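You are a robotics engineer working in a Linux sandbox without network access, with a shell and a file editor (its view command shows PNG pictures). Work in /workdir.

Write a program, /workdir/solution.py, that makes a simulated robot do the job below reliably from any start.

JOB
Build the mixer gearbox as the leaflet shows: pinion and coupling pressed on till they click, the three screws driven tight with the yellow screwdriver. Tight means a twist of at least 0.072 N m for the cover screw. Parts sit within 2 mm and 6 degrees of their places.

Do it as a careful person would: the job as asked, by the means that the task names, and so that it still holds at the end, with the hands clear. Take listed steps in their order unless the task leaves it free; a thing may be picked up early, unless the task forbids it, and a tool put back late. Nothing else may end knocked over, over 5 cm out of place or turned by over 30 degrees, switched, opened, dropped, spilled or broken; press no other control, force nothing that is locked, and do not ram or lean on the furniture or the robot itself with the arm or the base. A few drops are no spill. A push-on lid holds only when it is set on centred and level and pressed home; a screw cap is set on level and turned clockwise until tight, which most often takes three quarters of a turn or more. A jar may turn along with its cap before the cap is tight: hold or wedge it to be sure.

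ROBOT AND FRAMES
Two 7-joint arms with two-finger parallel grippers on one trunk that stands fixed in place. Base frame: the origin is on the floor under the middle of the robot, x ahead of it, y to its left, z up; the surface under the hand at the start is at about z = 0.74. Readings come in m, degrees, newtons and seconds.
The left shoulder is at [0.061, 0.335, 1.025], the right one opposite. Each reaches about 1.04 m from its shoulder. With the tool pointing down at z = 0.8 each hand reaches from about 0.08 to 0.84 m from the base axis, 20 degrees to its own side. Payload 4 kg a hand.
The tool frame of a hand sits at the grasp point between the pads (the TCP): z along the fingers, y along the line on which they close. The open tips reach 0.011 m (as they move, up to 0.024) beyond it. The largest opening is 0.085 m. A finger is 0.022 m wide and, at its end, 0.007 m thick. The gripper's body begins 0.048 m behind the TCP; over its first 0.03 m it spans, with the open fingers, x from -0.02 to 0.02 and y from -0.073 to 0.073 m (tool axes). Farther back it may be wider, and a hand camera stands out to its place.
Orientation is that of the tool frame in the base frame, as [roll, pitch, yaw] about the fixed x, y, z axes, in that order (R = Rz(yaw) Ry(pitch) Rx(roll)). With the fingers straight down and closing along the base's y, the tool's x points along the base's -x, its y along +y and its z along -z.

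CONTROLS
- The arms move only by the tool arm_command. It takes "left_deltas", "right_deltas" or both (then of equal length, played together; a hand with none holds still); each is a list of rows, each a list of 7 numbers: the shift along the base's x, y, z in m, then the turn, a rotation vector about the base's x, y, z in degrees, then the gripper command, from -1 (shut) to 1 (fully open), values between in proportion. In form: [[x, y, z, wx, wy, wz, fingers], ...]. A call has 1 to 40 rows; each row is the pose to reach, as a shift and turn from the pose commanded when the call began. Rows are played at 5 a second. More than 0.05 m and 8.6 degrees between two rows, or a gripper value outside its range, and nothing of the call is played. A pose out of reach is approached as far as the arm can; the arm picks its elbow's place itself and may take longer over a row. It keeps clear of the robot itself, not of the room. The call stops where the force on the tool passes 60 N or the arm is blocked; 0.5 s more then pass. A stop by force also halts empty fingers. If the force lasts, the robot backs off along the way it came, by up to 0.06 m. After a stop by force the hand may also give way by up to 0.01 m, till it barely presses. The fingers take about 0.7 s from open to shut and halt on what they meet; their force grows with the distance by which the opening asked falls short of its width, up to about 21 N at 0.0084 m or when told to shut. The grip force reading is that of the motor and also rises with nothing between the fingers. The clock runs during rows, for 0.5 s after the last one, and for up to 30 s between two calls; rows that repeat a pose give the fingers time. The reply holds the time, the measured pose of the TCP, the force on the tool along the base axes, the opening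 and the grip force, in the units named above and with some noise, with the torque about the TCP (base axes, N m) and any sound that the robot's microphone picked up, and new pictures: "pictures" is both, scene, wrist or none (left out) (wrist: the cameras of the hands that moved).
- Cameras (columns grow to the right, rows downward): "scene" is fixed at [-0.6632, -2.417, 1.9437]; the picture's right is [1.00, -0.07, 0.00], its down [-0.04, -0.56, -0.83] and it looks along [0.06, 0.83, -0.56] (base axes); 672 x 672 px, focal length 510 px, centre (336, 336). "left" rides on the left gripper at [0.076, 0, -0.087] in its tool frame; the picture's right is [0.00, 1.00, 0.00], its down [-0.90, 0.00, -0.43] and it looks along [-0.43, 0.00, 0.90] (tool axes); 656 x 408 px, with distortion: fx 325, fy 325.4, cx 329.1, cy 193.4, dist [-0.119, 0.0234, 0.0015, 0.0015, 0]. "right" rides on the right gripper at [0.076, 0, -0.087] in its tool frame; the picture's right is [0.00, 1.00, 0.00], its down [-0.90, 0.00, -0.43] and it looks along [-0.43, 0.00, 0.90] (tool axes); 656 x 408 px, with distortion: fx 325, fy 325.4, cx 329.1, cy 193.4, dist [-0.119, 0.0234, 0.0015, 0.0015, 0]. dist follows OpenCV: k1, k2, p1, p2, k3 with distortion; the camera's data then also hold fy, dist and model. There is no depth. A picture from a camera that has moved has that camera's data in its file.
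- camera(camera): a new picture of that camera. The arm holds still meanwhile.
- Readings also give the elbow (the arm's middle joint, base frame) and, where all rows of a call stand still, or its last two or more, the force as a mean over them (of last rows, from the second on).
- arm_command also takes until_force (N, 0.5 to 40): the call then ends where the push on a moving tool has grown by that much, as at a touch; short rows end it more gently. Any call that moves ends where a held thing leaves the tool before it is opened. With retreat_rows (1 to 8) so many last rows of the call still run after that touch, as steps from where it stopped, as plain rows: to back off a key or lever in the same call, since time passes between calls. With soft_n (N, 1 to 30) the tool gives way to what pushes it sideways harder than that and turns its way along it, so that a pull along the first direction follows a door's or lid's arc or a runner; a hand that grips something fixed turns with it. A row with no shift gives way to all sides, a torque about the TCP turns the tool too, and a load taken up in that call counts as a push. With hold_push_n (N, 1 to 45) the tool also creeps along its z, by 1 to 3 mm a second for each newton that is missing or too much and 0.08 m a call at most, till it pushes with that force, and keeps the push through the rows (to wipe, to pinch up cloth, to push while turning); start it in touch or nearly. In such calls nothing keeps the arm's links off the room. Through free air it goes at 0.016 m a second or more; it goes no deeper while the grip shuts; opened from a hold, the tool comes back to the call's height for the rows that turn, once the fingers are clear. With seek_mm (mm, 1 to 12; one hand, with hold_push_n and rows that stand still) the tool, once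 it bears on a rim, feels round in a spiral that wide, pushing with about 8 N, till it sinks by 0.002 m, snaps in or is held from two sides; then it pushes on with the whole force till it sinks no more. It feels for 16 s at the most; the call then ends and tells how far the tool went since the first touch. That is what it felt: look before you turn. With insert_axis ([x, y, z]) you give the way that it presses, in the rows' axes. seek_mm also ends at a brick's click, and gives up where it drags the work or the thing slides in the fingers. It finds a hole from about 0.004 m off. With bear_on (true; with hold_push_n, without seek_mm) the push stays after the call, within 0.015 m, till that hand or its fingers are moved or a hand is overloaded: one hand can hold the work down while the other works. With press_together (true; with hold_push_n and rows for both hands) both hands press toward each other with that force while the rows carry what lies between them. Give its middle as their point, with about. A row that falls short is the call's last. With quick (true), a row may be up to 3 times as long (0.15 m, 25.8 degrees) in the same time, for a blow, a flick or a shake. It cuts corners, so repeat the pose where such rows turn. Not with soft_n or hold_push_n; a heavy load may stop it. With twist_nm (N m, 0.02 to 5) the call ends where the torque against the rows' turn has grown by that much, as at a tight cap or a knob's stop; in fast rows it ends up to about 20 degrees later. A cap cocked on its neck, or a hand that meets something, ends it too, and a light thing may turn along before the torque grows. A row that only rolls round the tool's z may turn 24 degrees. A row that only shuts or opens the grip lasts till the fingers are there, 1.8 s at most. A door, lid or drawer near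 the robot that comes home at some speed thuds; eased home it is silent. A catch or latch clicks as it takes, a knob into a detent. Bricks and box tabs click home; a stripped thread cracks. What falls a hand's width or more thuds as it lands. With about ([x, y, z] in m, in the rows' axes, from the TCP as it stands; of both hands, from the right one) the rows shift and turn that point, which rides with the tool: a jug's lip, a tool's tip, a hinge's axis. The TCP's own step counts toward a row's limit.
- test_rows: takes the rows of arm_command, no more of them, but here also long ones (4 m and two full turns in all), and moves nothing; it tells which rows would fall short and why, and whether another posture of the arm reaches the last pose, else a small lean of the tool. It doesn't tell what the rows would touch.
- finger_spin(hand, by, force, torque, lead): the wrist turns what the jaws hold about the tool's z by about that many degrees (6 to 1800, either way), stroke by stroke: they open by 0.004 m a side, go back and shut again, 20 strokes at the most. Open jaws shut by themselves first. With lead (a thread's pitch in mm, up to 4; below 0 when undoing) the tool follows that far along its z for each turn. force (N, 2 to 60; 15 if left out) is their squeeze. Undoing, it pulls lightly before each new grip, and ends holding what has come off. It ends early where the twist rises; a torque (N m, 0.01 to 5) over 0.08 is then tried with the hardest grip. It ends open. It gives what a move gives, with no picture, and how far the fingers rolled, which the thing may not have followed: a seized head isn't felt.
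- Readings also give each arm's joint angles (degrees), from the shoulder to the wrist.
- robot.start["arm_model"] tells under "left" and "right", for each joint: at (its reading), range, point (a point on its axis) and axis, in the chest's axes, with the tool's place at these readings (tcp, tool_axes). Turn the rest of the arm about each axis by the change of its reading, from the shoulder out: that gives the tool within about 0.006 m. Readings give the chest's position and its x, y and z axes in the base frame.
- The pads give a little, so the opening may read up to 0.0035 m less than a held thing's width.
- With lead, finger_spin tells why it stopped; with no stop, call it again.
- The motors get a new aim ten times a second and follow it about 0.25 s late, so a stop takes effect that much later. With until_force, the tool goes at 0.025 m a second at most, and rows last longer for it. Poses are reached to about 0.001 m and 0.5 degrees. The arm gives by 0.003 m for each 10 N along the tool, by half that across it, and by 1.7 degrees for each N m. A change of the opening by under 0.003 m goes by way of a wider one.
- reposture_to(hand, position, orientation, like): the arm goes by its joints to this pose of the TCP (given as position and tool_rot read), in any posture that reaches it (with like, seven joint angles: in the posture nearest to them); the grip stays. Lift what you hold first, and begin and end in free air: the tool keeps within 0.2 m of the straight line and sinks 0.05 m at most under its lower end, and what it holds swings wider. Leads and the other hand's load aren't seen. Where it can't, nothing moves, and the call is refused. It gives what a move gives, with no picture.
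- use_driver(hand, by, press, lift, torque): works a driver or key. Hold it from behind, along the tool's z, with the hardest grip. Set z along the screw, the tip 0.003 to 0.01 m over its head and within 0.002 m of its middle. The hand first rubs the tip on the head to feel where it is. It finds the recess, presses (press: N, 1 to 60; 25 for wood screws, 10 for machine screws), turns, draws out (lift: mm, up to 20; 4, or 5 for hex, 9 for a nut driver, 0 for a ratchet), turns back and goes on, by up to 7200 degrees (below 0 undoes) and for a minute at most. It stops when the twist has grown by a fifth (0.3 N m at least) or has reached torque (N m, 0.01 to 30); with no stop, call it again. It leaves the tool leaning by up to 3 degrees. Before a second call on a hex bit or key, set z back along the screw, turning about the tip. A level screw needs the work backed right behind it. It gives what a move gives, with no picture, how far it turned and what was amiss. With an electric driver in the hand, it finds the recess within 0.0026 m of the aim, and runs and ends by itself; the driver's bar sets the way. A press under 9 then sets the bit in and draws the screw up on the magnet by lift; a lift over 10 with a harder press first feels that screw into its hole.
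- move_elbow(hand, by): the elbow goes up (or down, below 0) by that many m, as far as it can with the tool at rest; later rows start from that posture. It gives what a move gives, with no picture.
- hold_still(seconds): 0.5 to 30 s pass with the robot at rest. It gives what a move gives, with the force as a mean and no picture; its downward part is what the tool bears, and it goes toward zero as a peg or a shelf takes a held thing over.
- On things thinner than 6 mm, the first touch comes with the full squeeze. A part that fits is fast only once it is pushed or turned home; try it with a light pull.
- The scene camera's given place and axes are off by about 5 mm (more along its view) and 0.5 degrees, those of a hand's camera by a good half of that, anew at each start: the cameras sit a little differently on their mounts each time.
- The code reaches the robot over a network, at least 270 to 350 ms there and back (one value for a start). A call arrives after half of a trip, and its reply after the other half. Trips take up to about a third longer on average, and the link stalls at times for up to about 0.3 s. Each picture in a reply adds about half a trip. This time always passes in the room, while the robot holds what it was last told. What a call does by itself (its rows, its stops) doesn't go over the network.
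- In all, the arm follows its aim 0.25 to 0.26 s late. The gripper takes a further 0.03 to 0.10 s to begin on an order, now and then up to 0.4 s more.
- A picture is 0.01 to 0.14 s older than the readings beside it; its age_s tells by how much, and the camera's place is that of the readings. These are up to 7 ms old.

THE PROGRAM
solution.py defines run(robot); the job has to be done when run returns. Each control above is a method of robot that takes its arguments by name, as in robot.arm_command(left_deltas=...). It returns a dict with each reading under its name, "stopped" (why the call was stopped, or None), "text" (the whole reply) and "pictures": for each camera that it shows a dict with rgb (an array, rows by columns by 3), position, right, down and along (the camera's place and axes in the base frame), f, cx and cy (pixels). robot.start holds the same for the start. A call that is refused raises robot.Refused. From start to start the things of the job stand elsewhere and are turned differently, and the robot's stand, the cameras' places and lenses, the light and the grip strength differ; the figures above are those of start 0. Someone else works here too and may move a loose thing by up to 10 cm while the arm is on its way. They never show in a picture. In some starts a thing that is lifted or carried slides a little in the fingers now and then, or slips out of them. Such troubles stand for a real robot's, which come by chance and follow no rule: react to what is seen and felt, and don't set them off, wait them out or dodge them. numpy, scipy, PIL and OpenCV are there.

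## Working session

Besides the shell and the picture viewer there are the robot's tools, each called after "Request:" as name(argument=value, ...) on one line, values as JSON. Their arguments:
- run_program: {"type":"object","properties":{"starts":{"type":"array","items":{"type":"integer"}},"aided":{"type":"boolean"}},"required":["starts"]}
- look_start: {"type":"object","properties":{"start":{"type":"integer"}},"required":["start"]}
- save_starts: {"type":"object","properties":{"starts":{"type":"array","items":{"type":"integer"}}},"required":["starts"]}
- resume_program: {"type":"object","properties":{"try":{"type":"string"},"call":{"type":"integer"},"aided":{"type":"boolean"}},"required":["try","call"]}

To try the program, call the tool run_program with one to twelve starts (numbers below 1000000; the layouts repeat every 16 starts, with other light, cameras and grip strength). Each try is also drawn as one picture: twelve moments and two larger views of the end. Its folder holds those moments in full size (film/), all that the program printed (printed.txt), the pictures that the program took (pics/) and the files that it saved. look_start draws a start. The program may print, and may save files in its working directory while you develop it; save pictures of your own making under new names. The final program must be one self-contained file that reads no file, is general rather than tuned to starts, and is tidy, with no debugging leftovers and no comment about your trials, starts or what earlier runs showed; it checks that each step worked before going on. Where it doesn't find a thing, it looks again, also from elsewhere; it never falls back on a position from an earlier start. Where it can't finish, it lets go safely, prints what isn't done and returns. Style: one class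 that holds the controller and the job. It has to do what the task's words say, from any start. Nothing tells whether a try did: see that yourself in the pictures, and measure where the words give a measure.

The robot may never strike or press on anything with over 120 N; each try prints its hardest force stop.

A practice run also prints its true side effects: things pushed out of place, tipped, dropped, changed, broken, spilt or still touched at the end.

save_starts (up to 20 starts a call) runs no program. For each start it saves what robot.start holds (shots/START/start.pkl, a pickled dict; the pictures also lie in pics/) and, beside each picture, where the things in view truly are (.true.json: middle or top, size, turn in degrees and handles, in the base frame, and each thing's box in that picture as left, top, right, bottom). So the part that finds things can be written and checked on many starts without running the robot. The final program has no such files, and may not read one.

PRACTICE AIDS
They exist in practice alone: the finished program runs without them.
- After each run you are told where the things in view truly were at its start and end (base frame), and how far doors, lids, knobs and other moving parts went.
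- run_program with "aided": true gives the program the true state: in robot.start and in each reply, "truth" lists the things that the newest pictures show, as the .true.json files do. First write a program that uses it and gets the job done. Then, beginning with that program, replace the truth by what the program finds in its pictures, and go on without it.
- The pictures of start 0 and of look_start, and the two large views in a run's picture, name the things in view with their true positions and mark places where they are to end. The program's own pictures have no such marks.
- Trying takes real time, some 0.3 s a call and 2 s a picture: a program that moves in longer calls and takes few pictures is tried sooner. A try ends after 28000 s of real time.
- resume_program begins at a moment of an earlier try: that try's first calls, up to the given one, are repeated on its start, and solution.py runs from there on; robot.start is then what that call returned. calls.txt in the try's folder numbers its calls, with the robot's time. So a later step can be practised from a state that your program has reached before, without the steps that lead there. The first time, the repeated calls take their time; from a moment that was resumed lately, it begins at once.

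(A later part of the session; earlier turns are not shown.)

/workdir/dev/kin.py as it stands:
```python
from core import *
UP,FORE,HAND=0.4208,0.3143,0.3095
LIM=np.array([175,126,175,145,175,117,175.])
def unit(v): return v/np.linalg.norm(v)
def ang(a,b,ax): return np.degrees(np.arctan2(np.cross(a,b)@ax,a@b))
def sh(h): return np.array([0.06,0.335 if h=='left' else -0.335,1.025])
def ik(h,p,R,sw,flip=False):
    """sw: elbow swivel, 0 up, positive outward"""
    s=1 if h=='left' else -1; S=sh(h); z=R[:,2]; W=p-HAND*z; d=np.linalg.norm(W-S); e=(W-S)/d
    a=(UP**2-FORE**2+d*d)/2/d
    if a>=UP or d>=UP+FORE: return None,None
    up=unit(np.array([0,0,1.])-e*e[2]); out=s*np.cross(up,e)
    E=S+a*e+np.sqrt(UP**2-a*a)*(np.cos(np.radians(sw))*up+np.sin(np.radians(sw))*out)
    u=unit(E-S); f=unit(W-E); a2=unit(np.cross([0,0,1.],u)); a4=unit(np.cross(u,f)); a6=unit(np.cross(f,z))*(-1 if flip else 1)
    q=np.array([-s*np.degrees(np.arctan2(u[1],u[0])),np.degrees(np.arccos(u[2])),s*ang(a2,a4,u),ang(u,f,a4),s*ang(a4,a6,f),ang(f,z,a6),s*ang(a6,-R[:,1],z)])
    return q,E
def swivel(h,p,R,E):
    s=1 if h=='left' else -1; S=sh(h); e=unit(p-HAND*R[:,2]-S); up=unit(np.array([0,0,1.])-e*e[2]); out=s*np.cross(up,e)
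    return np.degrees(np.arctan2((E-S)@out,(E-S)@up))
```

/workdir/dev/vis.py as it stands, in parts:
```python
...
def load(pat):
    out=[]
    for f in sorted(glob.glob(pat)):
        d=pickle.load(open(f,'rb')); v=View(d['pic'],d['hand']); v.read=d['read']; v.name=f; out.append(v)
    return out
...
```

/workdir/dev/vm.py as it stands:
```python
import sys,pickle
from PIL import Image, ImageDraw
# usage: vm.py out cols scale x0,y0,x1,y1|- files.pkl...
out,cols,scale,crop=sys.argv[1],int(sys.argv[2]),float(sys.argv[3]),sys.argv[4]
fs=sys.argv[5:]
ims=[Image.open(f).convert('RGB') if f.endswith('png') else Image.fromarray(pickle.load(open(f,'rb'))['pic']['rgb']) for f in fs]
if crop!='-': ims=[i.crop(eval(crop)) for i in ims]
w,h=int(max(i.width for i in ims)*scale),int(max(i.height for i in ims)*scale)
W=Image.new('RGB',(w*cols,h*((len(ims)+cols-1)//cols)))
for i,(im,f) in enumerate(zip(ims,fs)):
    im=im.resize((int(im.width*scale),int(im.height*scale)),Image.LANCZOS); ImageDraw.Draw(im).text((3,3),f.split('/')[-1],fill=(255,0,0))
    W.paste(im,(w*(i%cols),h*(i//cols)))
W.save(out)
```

Request:
run_program(starts=[4,5,2], aided=true)

```text
start 4: the program ran to its end; ended at 109 s after 33 calls; force stops 0; side effects: none; picture: runs/019_start4/film.png
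truly, at the start (base frame, m): white gear middle [0.713, 0.274, 0.763], turned -152.0 degrees; blue gear middle [0.431, 0.102, 0.767], turned -128.0 degrees; black gear middle [0.522, 0.316, 0.78], turned 36.0 degrees; long bush middle [0.598, -0.113, 0.763], turned 37.0 degrees; short bush middle [0.405, -0.194, 0.759], turned 102.0 degrees; ball bearing middle [0.725, -0.026, 0.759], turned -150.0 degrees; gearbox cover middle [0.625, -0.23, 0.772], turned -90.0 degrees; brass pinion middle [0.605, 0.319, 0.763], turned 179.0 degrees; cover screw middle [0.504, -0.146, 0.763], turned 178.0 degrees; cover screw middle [0.39, -0.082, 0.743], turned -84.0 degrees; cover screw middle [0.714, -0.152, 0.763], turned 91.0 degrees; drive coupling middle [0.365, 0.048, 0.75], turned -104.0 degrees; cross screwdriver middle [0.46, -0.265, 0.769], turned -90.0 degrees; gear case middle [0.59, 0.0, 0.802], turned -90.0 degrees; green work board middle [0.565, 0.0, 0.752], turned -90.0 degrees
truly, at the end (base frame, m): white gear middle [0.713, 0.274, 0.763], turned -152.0 degrees; blue gear middle [0.431, 0.102, 0.767], turned -128.0 degrees; black gear middle [0.522, 0.316, 0.78], turned 36.0 degrees; short bush middle [0.405, -0.194, 0.759], turned 102.0 degrees; gearbox cover middle [0.625, -0.23, 0.772], turned -90.0 degrees; brass pinion middle [0.605, 0.319, 0.763], turned 179.0 degrees; cover screw middle [0.504, -0.146, 0.763], turned 178.0 degrees; cover screw middle [0.39, -0.082, 0.743], turned -84.0 degrees; drive coupling middle [0.365, 0.048, 0.75], turned -104.0 degrees; cross screwdriver middle [0.46, -0.265, 0.769], turned -90.0 degrees
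wall 1797876426.723801
5.9 [1, -6] [-12.5, 4.3, -2.3, 129.0, -11.5, 22.1, 20.1] [60.7, 16.6, 20.1, 113.7, 20.8, 33.2, -58.1]
8.6 [-3, -3] [43.4, 6.4, 23.5, 127.2, 15.1, 23.8, -33.0] [41.9, 6.4, 22.0, 127.2, 15.7, 23.7, -33.6]
11.4 [-5, -1] [60.8, 16.7, 20.3, 113.5, 20.3, 33.3, -57.4] [-3.2, 4.0, 8.1, 129.5, -14.5, 22.1, 23.4]
13.9 [-6, -3] [39.5, 31.1, 13.0, 89.6, 8.9, 38.0, -35.3] [0.0, 22.7, 8.6, 103.1, -13.0, 29.8, 17.1]
16.4 [-3, -7] [19.7, 24.1, 7.9, 101.2, 4.8, 30.1, -16.8] [26.6, 24.3, 17.2, 101.8, -3.4, 30.0, -9.9]
18.9 [2, -12] [-7.6, 23.2, -1.6, 102.9, -4.4, 28.6, 9.7] [45.9, 31.7, 22.2, 89.6, 1.0, 38.1, -29.8]
27.5 30 [19.0, 56.7, -32.0, 37.3, 17.2, 94.6, 114.2]
32.0 1 [30.5, 27.5, -1.6, 93.6, 0.8, 33.9, 0.2]
34.8 2 [29.7, 26.7, -1.6, 134.5, 1.2, -36.0, 0.4]
40.1 -69 [54.1, 63.9, 76.4, 39.3, -53.0, 104.3, -100.3]
64.2 -34 [48.1, 56.5, 42.7, 38.4, -25.0, 96.6, -109.9]
68.6 -5 [38.2, 27.5, 9.7, 93.7, -9.0, 34.4, 7.8]
71.4 8 [19.2, 28.2, -16.0, 134.1, -9.0, -36.9, 12.6]
76.2 58 [13.4, 62.9, -62.7, 37.1, 43.2, 99.4, 104.9]
wall 1797876515.3016376 109.2

start 5: the program crashed; ended at 102 s after 34 calls; force stops 0; side effects: none; picture: runs/019_start5/film.png
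truly, at the start (base frame, m): white gear middle [0.394, 0.08, 0.76], turned 159.0 degrees; blue gear middle [0.71, 0.13, 0.767], turned 62.0 degrees; black gear middle [0.418, 0.275, 0.78], turned -145.0 degrees; long bush middle [0.419, -0.225, 0.763], turned -41.0 degrees; short bush middle [0.688, 0.03, 0.759], turned -77.0 degrees; ball bearing middle [0.701, -0.133, 0.759], turned 149.0 degrees; gearbox cover middle [0.619, -0.275, 0.772], turned -86.0 degrees; brass pinion middle [0.639, 0.356, 0.763], turned 47.0 degrees; cover screw middle [0.581, -0.113, 0.763], turned -138.0 degrees; cover screw middle [0.471, -0.075, 0.763], turned -6.0 degrees; cover screw middle [0.425, -0.178, 0.763], turned 116.0 degrees; drive coupling middle [0.376, -0.144, 0.75], turned 86.0 degrees; gear case middle [0.59, 0.0, 0.802], turned -90.0 degrees; cross screwdriver middle [0.46, -0.265, 0.769], turned -90.0 degrees; green work board middle [0.565, 0.0, 0.752], turned -90.0 degrees
truly, at the end (base frame, m): white gear middle [0.394, 0.08, 0.76], turned 159.0 degrees; blue gear middle [0.71, 0.13, 0.767], turned 62.0 degrees; black gear middle [0.418, 0.275, 0.78], turned -145.0 degrees; short bush middle [0.688, 0.03, 0.759], turned -77.0 degrees; ball bearing middle [0.701, -0.133, 0.759], turned 149.0 degrees; gearbox cover middle [0.619, -0.275, 0.772], turned -86.0 degrees; brass pinion middle [0.639, 0.356, 0.763], turned 47.0 degrees; cover screw middle [0.581, -0.113, 0.763], turned -138.0 degrees; drive coupling middle [0.376, -0.144, 0.75], turned 86.0 degrees; gear case middle [0.59, 0.0, 0.802], turned -90.0 degrees; green work board middle [0.565, 0.0, 0.752], turned -90.0 degrees; leaflet middle [0.905, 0.024, 0.873], turned -96.0 degrees; mailer front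 wall middle [0.702, 0.0, 0.611], turned to 0.0 degrees (shut 90.0, open 0.0); cross screwdriver middle [0.46, -0.265, 0.769], turned -90.0 degrees; number pad middle [0.83, 0.0, 0.547], turned -90.0 degrees; label feeder middle [0.741, -0.3, 0.647], turned -90.0 degrees
truly, parts that move: mailer front wall turns from 90 (shut) to 0 (open) degrees: 0 at the start, 0 to 0 on the way, 0 at the end
8, 117.2, -175.4]
4.7 [15, -116] [1.1, 21.6, -11.3, 100.2, -3.8, 61.8, 112.9] [54.8, 71.0, 116.1, 102.0, -64.2, 116.8, -175.4]
7.2 [20, -92] [18.5, 27.5, -14.0, 91.0, -2.0, 62.4, 92.8] [37.8, 61.6, 106.1, 101.9, -56.5, 104.8, -160.7]
OFF right [  0.609  -0.375   0.949 180.     25.5  ] [-40.  -1.   1.] None [26.9, 71.3, 107.4, 77.1, -74.2, 117.3, -175.6]
9.4 [30, -103] [15.9, 47.3, -11.8, 53.8, 0.5, 80.8, 98.7] [26.9, 71.3, 107.4, 77.1, -74.2, 117.3, -175.6]
OFF left [  0.609   0.225   0.949 180.     25.5  ] [   1. -114.   -1.] None [12.1, 45.2, -12.2, 58.2, 0.5, 78.8, 101.9]
OFF right [  0.609  -0.225   0.949 180.     25.5  ] [ -40. -146.    2.] None [27.4, 71.2, 107.3, 77.3, -74.1, 117.2, -175.6]
10.9 [28, -103] [12.1, 45.2, -12.2, 58.2, 0.5, 78.8, 101.9] [27.4, 71.2, 107.3, 77.3, -74.1, 117.2, -175.6]
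OFF left [  0.609   0.375   0.949 180.     25.5  ] [   0. -227.   -1.] None [8.3, 43.7, -12.4, 61.3, 0.7, 77.8, 105.2]
OFF right [ 6.09e-01 -7.50e-02  9.49e-01  1.80e+02  2.55e+01] [ -41. -287.   -0.] None [28.8, 71.8, 108.3, 78.7, -74.9, 117.4, -175.1]
13.1 [26, -105] [8.3, 43.7, -12.4, 61.3, 0.7, 77.8, 105.2] [28.8, 71.8, 108.3, 78.7, -74.9, 117.4, -175.1]
OFF left [ 0.591  0.     0.959 27.704 10.   ] [-36.  92.  18.] None [10.5, 64.6, -85.5, 61.0, 79.1, 117.3, 174.8]
22.2 74 [10.5, 64.6, -85.5, 61.0, 79.1, 117.3, 174.8]
26.6 64 [1.6, 57.5, -62.6, 55.7, 32.3, 85.2, 77.4]
28.9 55 [-25.5, 53.4, -79.1, 106.5, 63.1, 38.7, 53.8]
33.6 33 [3.7, 39.4, -44.6, 82.5, 32.6, 46.9, -50.9]
OFF left [6.85000e-01 3.20000e-02 9.10000e-01 1.54096e+02 1.50000e+01] [-17.  -3.  10.] None [17.6, 75.8, -66.9, 2.4, 46.4, 109.2, 72.9]
OFF right [5.9000e-01 1.0000e-03 9.5900e-01 9.2296e+01 1.0000e+01] [-170. -447.   90.] None [18.8, 49.4, 81.1, 71.6, -28.4, 117.4, -175.2]
57.6 -88 [18.8, 49.4, 81.1, 71.6, -28.4, 117.4, -175.2]
62.1 -63 [74.0, 53.4, 62.7, 69.2, -18.8, 70.1, -140.2]
65.0 -69 [100.6, 64.0, 89.8, 113.1, -66.5, 34.6, -113.7]
69.8 -16 [47.9, 32.4, 33.1, 91.6, -46.8, 41.1, 15.2]
OFF right [  0.645  -0.3     0.919 136.126   0.   ] [-11.  10.   2.] None [21.9, 70.7, 60.0, 24.1, -32.0, 117.5, -162.5]
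Traceback (most recent call last):
  File "solution.py", line 30, in run
    if t['tilt']<2 and t['name']!='gearbox cover': break
       ~^^^^^^^^
KeyError: 'tilt'

start 2: the program ran to its end; ended at 98 s after 32 calls; force stops 0; side effects: none; picture: runs/019_start2/film.png
truly, at the start (base frame, m): white gear middle [0.485, -0.02, 0.757], turned -83.0 degrees; blue gear middle [0.534, 0.143, 0.767], turned 10.0 degrees; black gear middle [0.764, 0.241, 0.78], turned 99.0 degrees; long bush middle [0.773, 0.187, 0.763], turned 152.0 degrees; short bush middle [0.619, -0.16, 0.759], turned 176.0 degrees; ball bearing middle [0.646, -0.409, 0.759], turned 47.0 degrees; gearbox cover middle [0.75, -0.277, 0.772], turned -64.0 degrees; brass pinion middle [0.701, 0.299, 0.763], turned 36.0 degrees; cover screw middle [0.53, -0.058, 0.763], turned -170.0 degrees; cover screw middle [0.537, -0.166, 0.763], turned 124.0 degrees; drive coupling middle [0.508, -0.241, 0.764], turned -41.0 degrees; cross screwdriver middle [0.56, -0.315, 0.769], turned -90.0 degrees; gear case middle [0.69, -0.05, 0.802], turned -90.0 degrees; green work board middle [0.665, -0.05, 0.752], turned -90.0 degrees
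truly, at the end (base frame, m): white gear middle [0.485, -0.02, 0.757], turned -83.0 degrees; blue gear middle [0.534, 0.143, 0.767], turned 10.0 degrees; black gear middle [0.764, 0.241, 0.78], turned 99.0 degrees; long bush middle [0.773, 0.187, 0.763], turned 152.0 degrees; short bush middle [0.619, -0.16, 0.759], turned 176.0 degrees; ball bearing middle [0.646, -0.409, 0.759], turned 47.0 degrees; gearbox cover middle [0.75, -0.277, 0.772], turned -64.0 degrees; brass pinion middle [0.701, 0.299, 0.763], turned 36.0 degrees; cover screw middle [0.53, -0.058, 0.763], turned -170.0 degrees; cover screw middle [0.537, -0.166, 0.763], turned 124.0 degrees; drive coupling middle [0.508, -0.241, 0.764], turned -41.0 degrees; cross screwdriver middle [0.56, -0.315, 0.769], turned -90.0 degrees
wall 1797876426.5738673
5.6 [0, -6] [1.8, 15.8, 1.4, 114.1, -0.5, 24.5, -0.1] [43.0, 22.2, 17.8, 105.1, 9.4, 31.1, -34.9]
7.9 [-3, -3] [31.6, 19.6, 10.5, 108.7, 12.5, 28.7, -32.1] [16.7, 16.2, 10.3, 113.8, 0.5, 24.9, -7.9]
10.3 [-6, 1] [49.1, 28.7, 12.8, 93.6, 15.5, 39.2, -49.4] [-15.1, 17.3, -0.2, 111.9, -14.5, 26.8, 26.5]
12.7 [-5, -1] [34.1, 45.2, 7.6, 62.3, 9.0, 50.7, -34.1] [-8.5, 35.4, 3.6, 81.2, -11.0, 38.9, 18.0]
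15.0 [-3, -5] [19.0, 36.5, 4.1, 78.7, 6.9, 40.4, -20.6] [11.7, 34.6, 9.8, 82.8, -5.8, 37.7, -1.1]
17.4 [2, -9] [-1.0, 34.0, -2.2, 83.5, 2.3, 36.9, -2.1] [29.7, 39.5, 15.2, 74.6, -1.8, 42.7, -18.8]
OFF left [ 0.691 -0.05   0.959 28.57  10.   ] [-33.  60.  11.] None [24.0, 69.6, -27.3, 2.3, 18.1, 110.7, 105.4]
25.3 46 [24.0, 69.6, -27.3, 2.3, 18.1, 110.7, 105.4]
29.7 -2 [33.0, 42.3, 1.0, 65.9, 3.4, 48.4, -20.8]
32.3 -8 [41.4, 34.3, 12.0, 113.0, 3.6, -20.0, -26.5]
OFF left [ 6.9000e-01 -5.1000e-02  9.5900e-01  2.6857e+02  1.0000e+01] [-25.  16. -12.] None [42.7, 72.3, 53.7, 2.9, -28.1, 106.1, -99.0]
36.3 -91 [42.7, 72.3, 53.7, 2.9, -28.1, 106.1, -99.0]
OFF right [ 6.9000e-01 -4.9000e-02  9.5900e-01  8.4341e+01  1.0000e+01] [-12. -18.   4.] None [27.6, 69.2, 35.8, 2.3, -26.1, 112.9, -114.1]
54.2 2 [27.6, 69.2, 35.8, 2.3, -26.1, 112.9, -114.1]
58.7 -8 [32.0, 35.7, 15.4, 79.7, -16.6, 42.1, 17.5]
61.5 13 [5.8, 33.2, -22.8, 122.3, -14.3, -29.3, 26.4]
OFF right [ 6.91000e-01 -5.10000e-02  9.59000e-01  3.24341e+02  1.00000e+01] [-15.  -6.  -6.] None [15.9, 71.8, -46.6, 3.7, 29.2, 110.2, 106.2]
65.5 81 [15.9, 71.8, -46.6, 3.7, 29.2, 110.2, 106.2]
OFF right [  0.557  -0.315   0.92  182.291  15.   ] [ 1. -4.  0.] None [-0.4, 21.7, -6.6, 109.7, 17.0, 29.5, -31.1]
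OFF right [ 7.95000e-01 -7.00000e-02  9.13000e-01  1.99842e+02  2.00000e+01] [-3.  3. -1.] None [21.5, 54.4, -1.4, 50.4, 9.3, 50.2, -21.6]
wall 1797876510.394961 98.1
```

```bash
cd /workdir; grep -H -E "wall|OFF" runs/0{19,20,21}*/printed.txt
```

```text
runs/019_start2/printed.txt:wall 1797876426.5738673
runs/019_start2/printed.txt:OFF left [ 0.691 -0.05   0.959 28.57  10.   ] [-33.  60.  11.] None [24.0, 69.6, -27.3, 2.3, 18.1, 110.7, 105.4]
runs/019_start2/printed.txt:OFF left [ 6.9000e-01 -5.1000e-02  9.5900e-01  2.6857e+02  1.0000e+01] [-25.  16. -12.] None [42.7, 72.3, 53.7, 2.9, -28.1, 106.1, -99.0]
runs/019_start2/printed.txt:OFF right [ 6.9000e-01 -4.9000e-02  9.5900e-01  8.4341e+01  1.0000e+01] [-12. -18.   4.] None [27.6, 69.2, 35.8, 2.3, -26.1, 112.9, -114.1]
runs/019_start2/printed.txt:OFF right [ 6.91000e-01 -5.10000e-02  9.59000e-01  3.24341e+02  1.00000e+01] [-15.  -6.  -6.] None [15.9, 71.8, -46.6, 3.7, 29.2, 110.2, 106.2]
runs/019_start2/printed.txt:OFF right [  0.557  -0.315   0.92  182.291  15.   ] [ 1. -4.  0.] None [-0.4, 21.7, -6.6, 109.7, 17.0, 29.5, -31.1]
runs/019_start2/printed.txt:OFF right [ 7.95000e-01 -7.00000e-02  9.13000e-01  1.99842e+02  2.00000e+01] [-3.  3. -1.] None [21.5, 54.4, -1.4, 50.4, 9.3, 50.2, -21.6]
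runs/019_start2/printed.txt:wall 1797876510.394961 98.1
runs/019_start4/printed.txt:wall 1797876426.723801
runs/019_start4/printed.txt:wall 1797876515.3016376 109.2
runs/019_start5/printed.txt:wall 1797876426.6124322
runs/019_start5/printed.txt:OFF left [  0.449   0.375   0.949 180.     25.5  ] [   2. -194.   74.] None [5.9, 18.9, -12.4, 89.2, -4.0, 74.8, 106.0]
runs/019_start5/printed.txt:OFF right [ 4.49e-01 -7.50e-02  9.49e-01  1.80e+02  2.55e+01] [  34. -218.   66.] None [44.4, 61.8, 112.8, 89.3, -59.8, 117.2, -175.4]
runs/019_start5/printed.txt:OFF right [  0.609  -0.375   0.949 180.     25.5  ] [-40.  -1.   1.] None [26.9, 71.3, 107.4, 77.1, -74.2, 117.3, -175.6]
runs/019_start5/printed.txt:OFF left [  0.609   0.225   0.949 180.     25.5  ] [   1. -114.   -1.] None [12.1, 45.2, -12.2, 58.2, 0.5, 78.8, 101.9]
runs/019_start5/printed.txt:OFF right [  0.609  -0.225   0.949 180.     25.5  ] [ -40. -146.    2.] None [27.4, 71.2, 107.3, 77.3, -74.1, 117.2, -175.6]
runs/019_start5/printed.txt:OFF left [  0.609   0.375   0.949 180.     25.5  ] [   0. -227.   -1.] None [8.3, 43.7, -12.4, 61.3, 0.7, 77.8, 105.2]
runs/019_start5/printed.txt:OFF right [ 6.09e-01 -7.50e-02  9.49e-01  1.80e+02  2.55e+01] [ -41. -287.   -0.] None [28.8, 71.8, 108.3, 78.7, -74.9, 117.4, -175.1]
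runs/019_start5/printed.txt:OFF left [ 0.591  0.     0.959 27.704 10.   ] [-36.  92.  18.] None [10.5, 64.6, -85.5, 61.0, 79.1, 117.3, 174.8]
runs/019_start5/printed.txt:OFF left [6.85000e-01 3.20000e-02 9.10000e-01 1.54096e+02 1.50000e+01] [-17.  -3.  10.] None [17.6, 75.8, -66.9, 2.4, 46.4, 109.2, 72.9]
runs/019_start5/printed.txt:OFF right [5.9000e-01 1.0000e-03 9.5900e-01 9.2296e+01 1.0000e+01] [-170. -447.   90.] None [18.8, 49.4, 81.1, 71.6, -28.4, 117.4, -175.2]
runs/019_start5/printed.txt:OFF right [  0.645  -0.3     0.919 136.126   0.   ] [-11.  10.   2.] None [21.9, 70.7, 60.0, 24.1, -32.0, 117.5, -162.5]grep: runs/020*/printed.txt: No such file or directory
grep: runs/021*/printed.txt: No such file or directory
```

```bash
cd /workdir; python - <<'E'
import pickle,numpy as np
for s in range(16):
    d=pickle.load(open(f'shots/{s}/start.pkl','rb'))
    print(s,d['left_position'],d['left_tool_rot'],d['left_joint angles'][4:],d['right_position'],d['right_tool_rot'],d['right_joint angles'][4:],d['chest position'])
print(d.keys()); print(d['arm_model']['left']); print(d['arm_model']['right'])
E
```

```text
0 [0.4436, 0.1214, 1.0461] [180.0, 0.0, 180.0] [11.3, 78.2, 141.0] [0.4042, -0.2195, 1.0958] [-180.0, 0.1, -180.0] [18.8, 86.2, 141.8] [0.0002, -0.0002, 1.0248]
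1 [0.3849, 0.2517, 1.114] [180.0, 0.0, 180.0] [33.5, 98.1, 125.5] [0.449, -0.0987, 1.1026] [-180.0, 0.0, -180.0] [8.4, 88.7, 142.1] [0.0, -0.0001, 1.0249]
2 [0.4229, 0.1811, 1.069] [-180.0, 0.0, -180.0] [19.1, 82.3, 138.3] [0.4627, -0.2849, 1.0306] [180.0, 0.0, 180.0] [32.1, 81.6, 141.6] [0.0001, -0.0, 1.0248]
3 [0.436, 0.1465, 1.0806] [-180.0, 0.0, -180.0] [15.8, 84.3, 139.0] [0.4139, -0.2005, 1.0747] [179.9, 0.1, -180.0] [16.3, 81.9, 142.8] [-0.0002, -0.0, 1.0248]
4 [0.4412, 0.1291, 1.1043] [-180.0, 0.0, -180.0] [11.2, 88.2, 142.1] [0.4819, -0.2509, 1.0408] [180.0, 0.0, 179.9] [31.5, 83.9, 139.9] [0.0, -0.0002, 1.0249]
5 [0.4509, 0.09, 1.0578] [180.0, 0.0, -180.0] [9.4, 81.3, 140.3] [0.4981, -0.3805, 1.0434] [-180.0, 0.1, -180.0] [-18.8, 80.1, -154.8] [-0.0001, -0.0001, 1.0247]
6 [0.4299, 0.1634, 1.1141] [180.0, 0.0, -180.0] [5.0, 88.0, 151.0] [0.4783, -0.2585, 1.0782] [180.0, 0.0, 179.9] [33.3, 91.3, 139.0] [-0.0, -0.0001, 1.0248]
7 [0.4929, 0.2287, 1.0507] [-180.0, 0.0, -180.0] [10.6, 79.4, 157.3] [0.4421, -0.1257, 1.0771] [180.0, 0.0, 180.0] [10.1, 83.3, 142.7] [0.0001, 0.0002, 1.0249]
8 [0.4532, 0.0789, 1.0486] [180.0, 0.0, 180.0] [6.8, 79.9, 141.6] [0.4442, -0.3132, 1.1076] [-180.0, 0.1, 180.0] [28.1, 92.8, 148.4] [0.0001, -0.0, 1.0247]
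9 [0.4345, 0.1502, 1.1178] [180.0, 0.0, -180.0] [6.4, 89.2, 148.4] [0.4152, -0.1977, 1.1294] [180.0, 0.0, -180.0] [14.3, 91.3, 144.9] [-0.0, 0.0, 1.0249]
10 [0.4942, 0.2252, 1.0594] [180.0, 0.0, -180.0] [18.0, 82.6, 150.4] [0.4376, -0.1416, 1.0977] [-180.0, 0.0, 180.0] [10.9, 86.5, 143.3] [-0.0001, -0.0002, 1.0249]
11 [0.4978, 0.2182, 1.0616] [180.0, 0.0, 180.0] [22.5, 84.6, 145.9] [0.4949, -0.2247, 1.0664] [180.0, 0.0, 180.0] [27.5, 87.1, 142.0] [-0.0, 0.0001, 1.0248]
12 [0.4776, 0.2588, 1.0692] [180.0, 0.0, -180.0] [16.1, 82.7, 155.2] [0.4248, -0.1762, 1.1331] [-180.0, 0.0, -180.0] [8.4, 91.5, 148.9] [0.0001, -0.0002, 1.0248]
13 [0.4437, 0.1207, 1.1211] [-180.0, 0.0, 180.0] [9.3, 91.2, 143.2] [0.5028, -0.2058, 1.0394] [-180.0, 0.0, 180.0] [20.2, 80.5, 146.7] [0.0, 0.0001, 1.0247]
14 [0.4218, 0.183, 1.1062] [-180.0, 0.0, 180.0] [6.7, 86.2, 151.2] [0.439, -0.1372, 1.0934] [180.0, 0.0, -180.0] [9.5, 85.7, 144.2] [-0.0001, 0.0, 1.0247]
15 [0.4492, 0.0981, 1.1191] [-180.0, 0.0, 180.0] [5.9, 91.4, 144.4] [0.4657, -0.2803, 1.0594] [180.0, 0.0, 180.0] [23.6, 82.7, 149.8] [0.0001, 0.0, 1.0249]
dict_keys(['stopped', 'text', 'time', 'left_position', 'left_tool_rot', 'left_force', 'left_ft_torque', 'left_grip_width', 'left_gripper_force', 'left_joint angles', 'left_elbow', 'right_position', 'right_tool_rot', 'right_force', 'right_ft_torque', 'right_grip_width', 'right_gripper_force', 'right_joint angles', 'right_elbow', 'chest position', 'chest axes', 'pictures', 'arm_model'])
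{'at': [19.62, 20.3, -17.2, 69.08, 5.88, 91.44, 144.36], 'range': [[-175.0, 175.0], [-126.0, 126.0], [-175.0, 175.0], [2.0, 145.0], [-175.0, 175.0], [-117.0, 117.0], [-175.0, 175.0]], 'point': [[0.06, 0.33, -0.1284], [0.0618, 0.3351, 0.0], [0.1327, 0.3166, 0.1973], [0.1977, 0.2869, 0.3953], [0.3633, 0.1603, 0.4012], [0.4493, 0.0984, 0.4039], [0.4492, 0.0983, 0.2364]], 'axis': [[0.0, 0.0, -1.0], [0.3358, 0.9419, 0.0], [0.3268, -0.1165, 0.9379], [0.582, 0.8067, -0.1026], [0.8123, -0.5828, 0.0253], [0.583, 0.8125, -0.0001], [0.0, -0.0001, -1.0]], 'slides': [False, False, False, False, False, False, False], 'tcp': [0.4492, 0.0982, 0.0944], 'tool_axes': [[-1.0, 0.0003, 0.0], [0.0003, 1.0, -0.0001], [0.0, -0.0001, -1.0]]}
{'at': [-36.1, 25.9, -65.55, 86.48, 23.63, 82.75, 149.75], 'range': [[-175.0, 175.0], [-126.0, 126.0], [-175.0, 175.0], [2.0, 145.0], [-175.0, 175.0], [-117.0, 117.0], [-175.0, 175.0]], 'point': [[0.06, -0.33, -0.1284], [0.0568, -0.3343, 0.0], [0.1273, -0.3937, 0.1892], [0.1989, -0.4426, 0.381], [0.3749, -0.3333, 0.3574], [0.4657, -0.2803, 0.3442], [0.4657, -0.28, 0.1767]], 'axis': [[0.0, 0.0, 1.0], [0.5893, 0.8079, 0.0], [-0.353, 0.2574, -0.8995], [-0.4177, 0.8169, 0.3977], [-0.8573, -0.4994, 0.1253], [-0.5033, 0.8641, 0.0], [-0.0008, -0.0005, 1.0]], 'slides': [False, False, False, False, False, False, False], 'tcp': [0.4658, -0.28, 0.0347], 'tool_axes': [[-1.0, 0.0005, -0.0008], [0.0005, 1.0, 0.0005], [0.0008, 0.0005, -1.0]]}
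```

```bash
cd /workdir; python dev/vm.py /tmp/a.png 3 1.0 - runs/019_start4/v_*_survey.pkl
```

```text
(no output)
```

View /tmp/a.png

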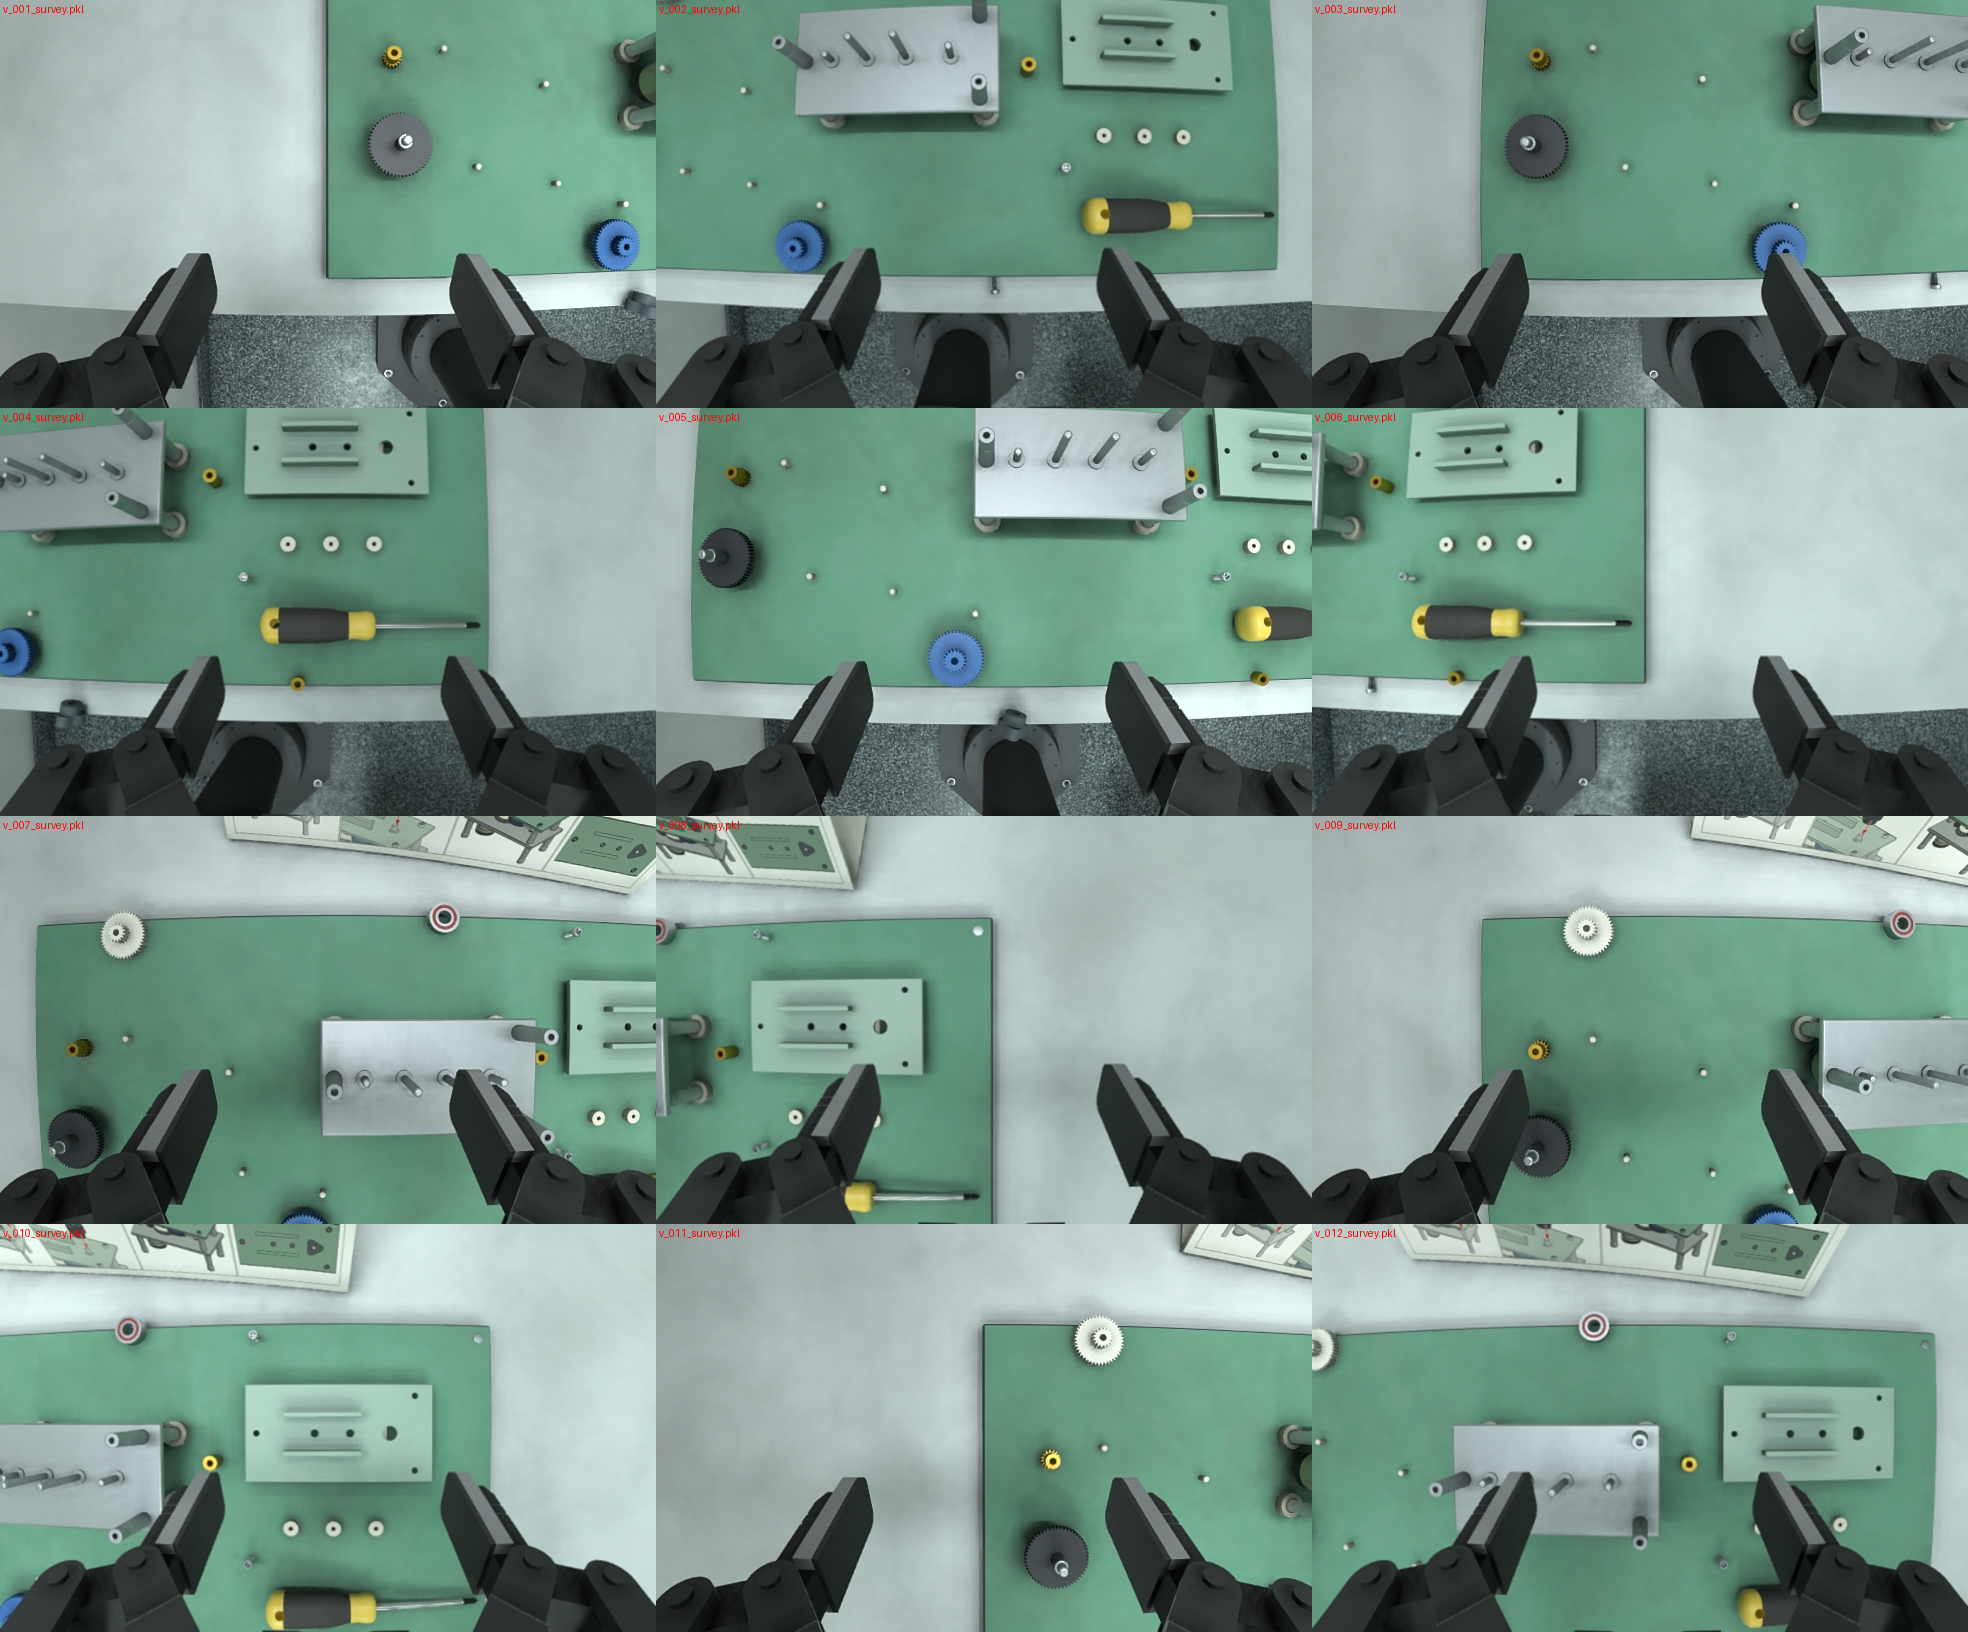

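```bash
cd /workdir; python dev/vm.py /tmp/a.png 8 2.0 268,133,388,253 runs/019_start4/v_*_near_[!g]*.pkl runs/019_start2/v_*_near_[!g]*.pkl runs/019_start5/v_*_near_[!g]*.pkl
```

```text
(no output)
```

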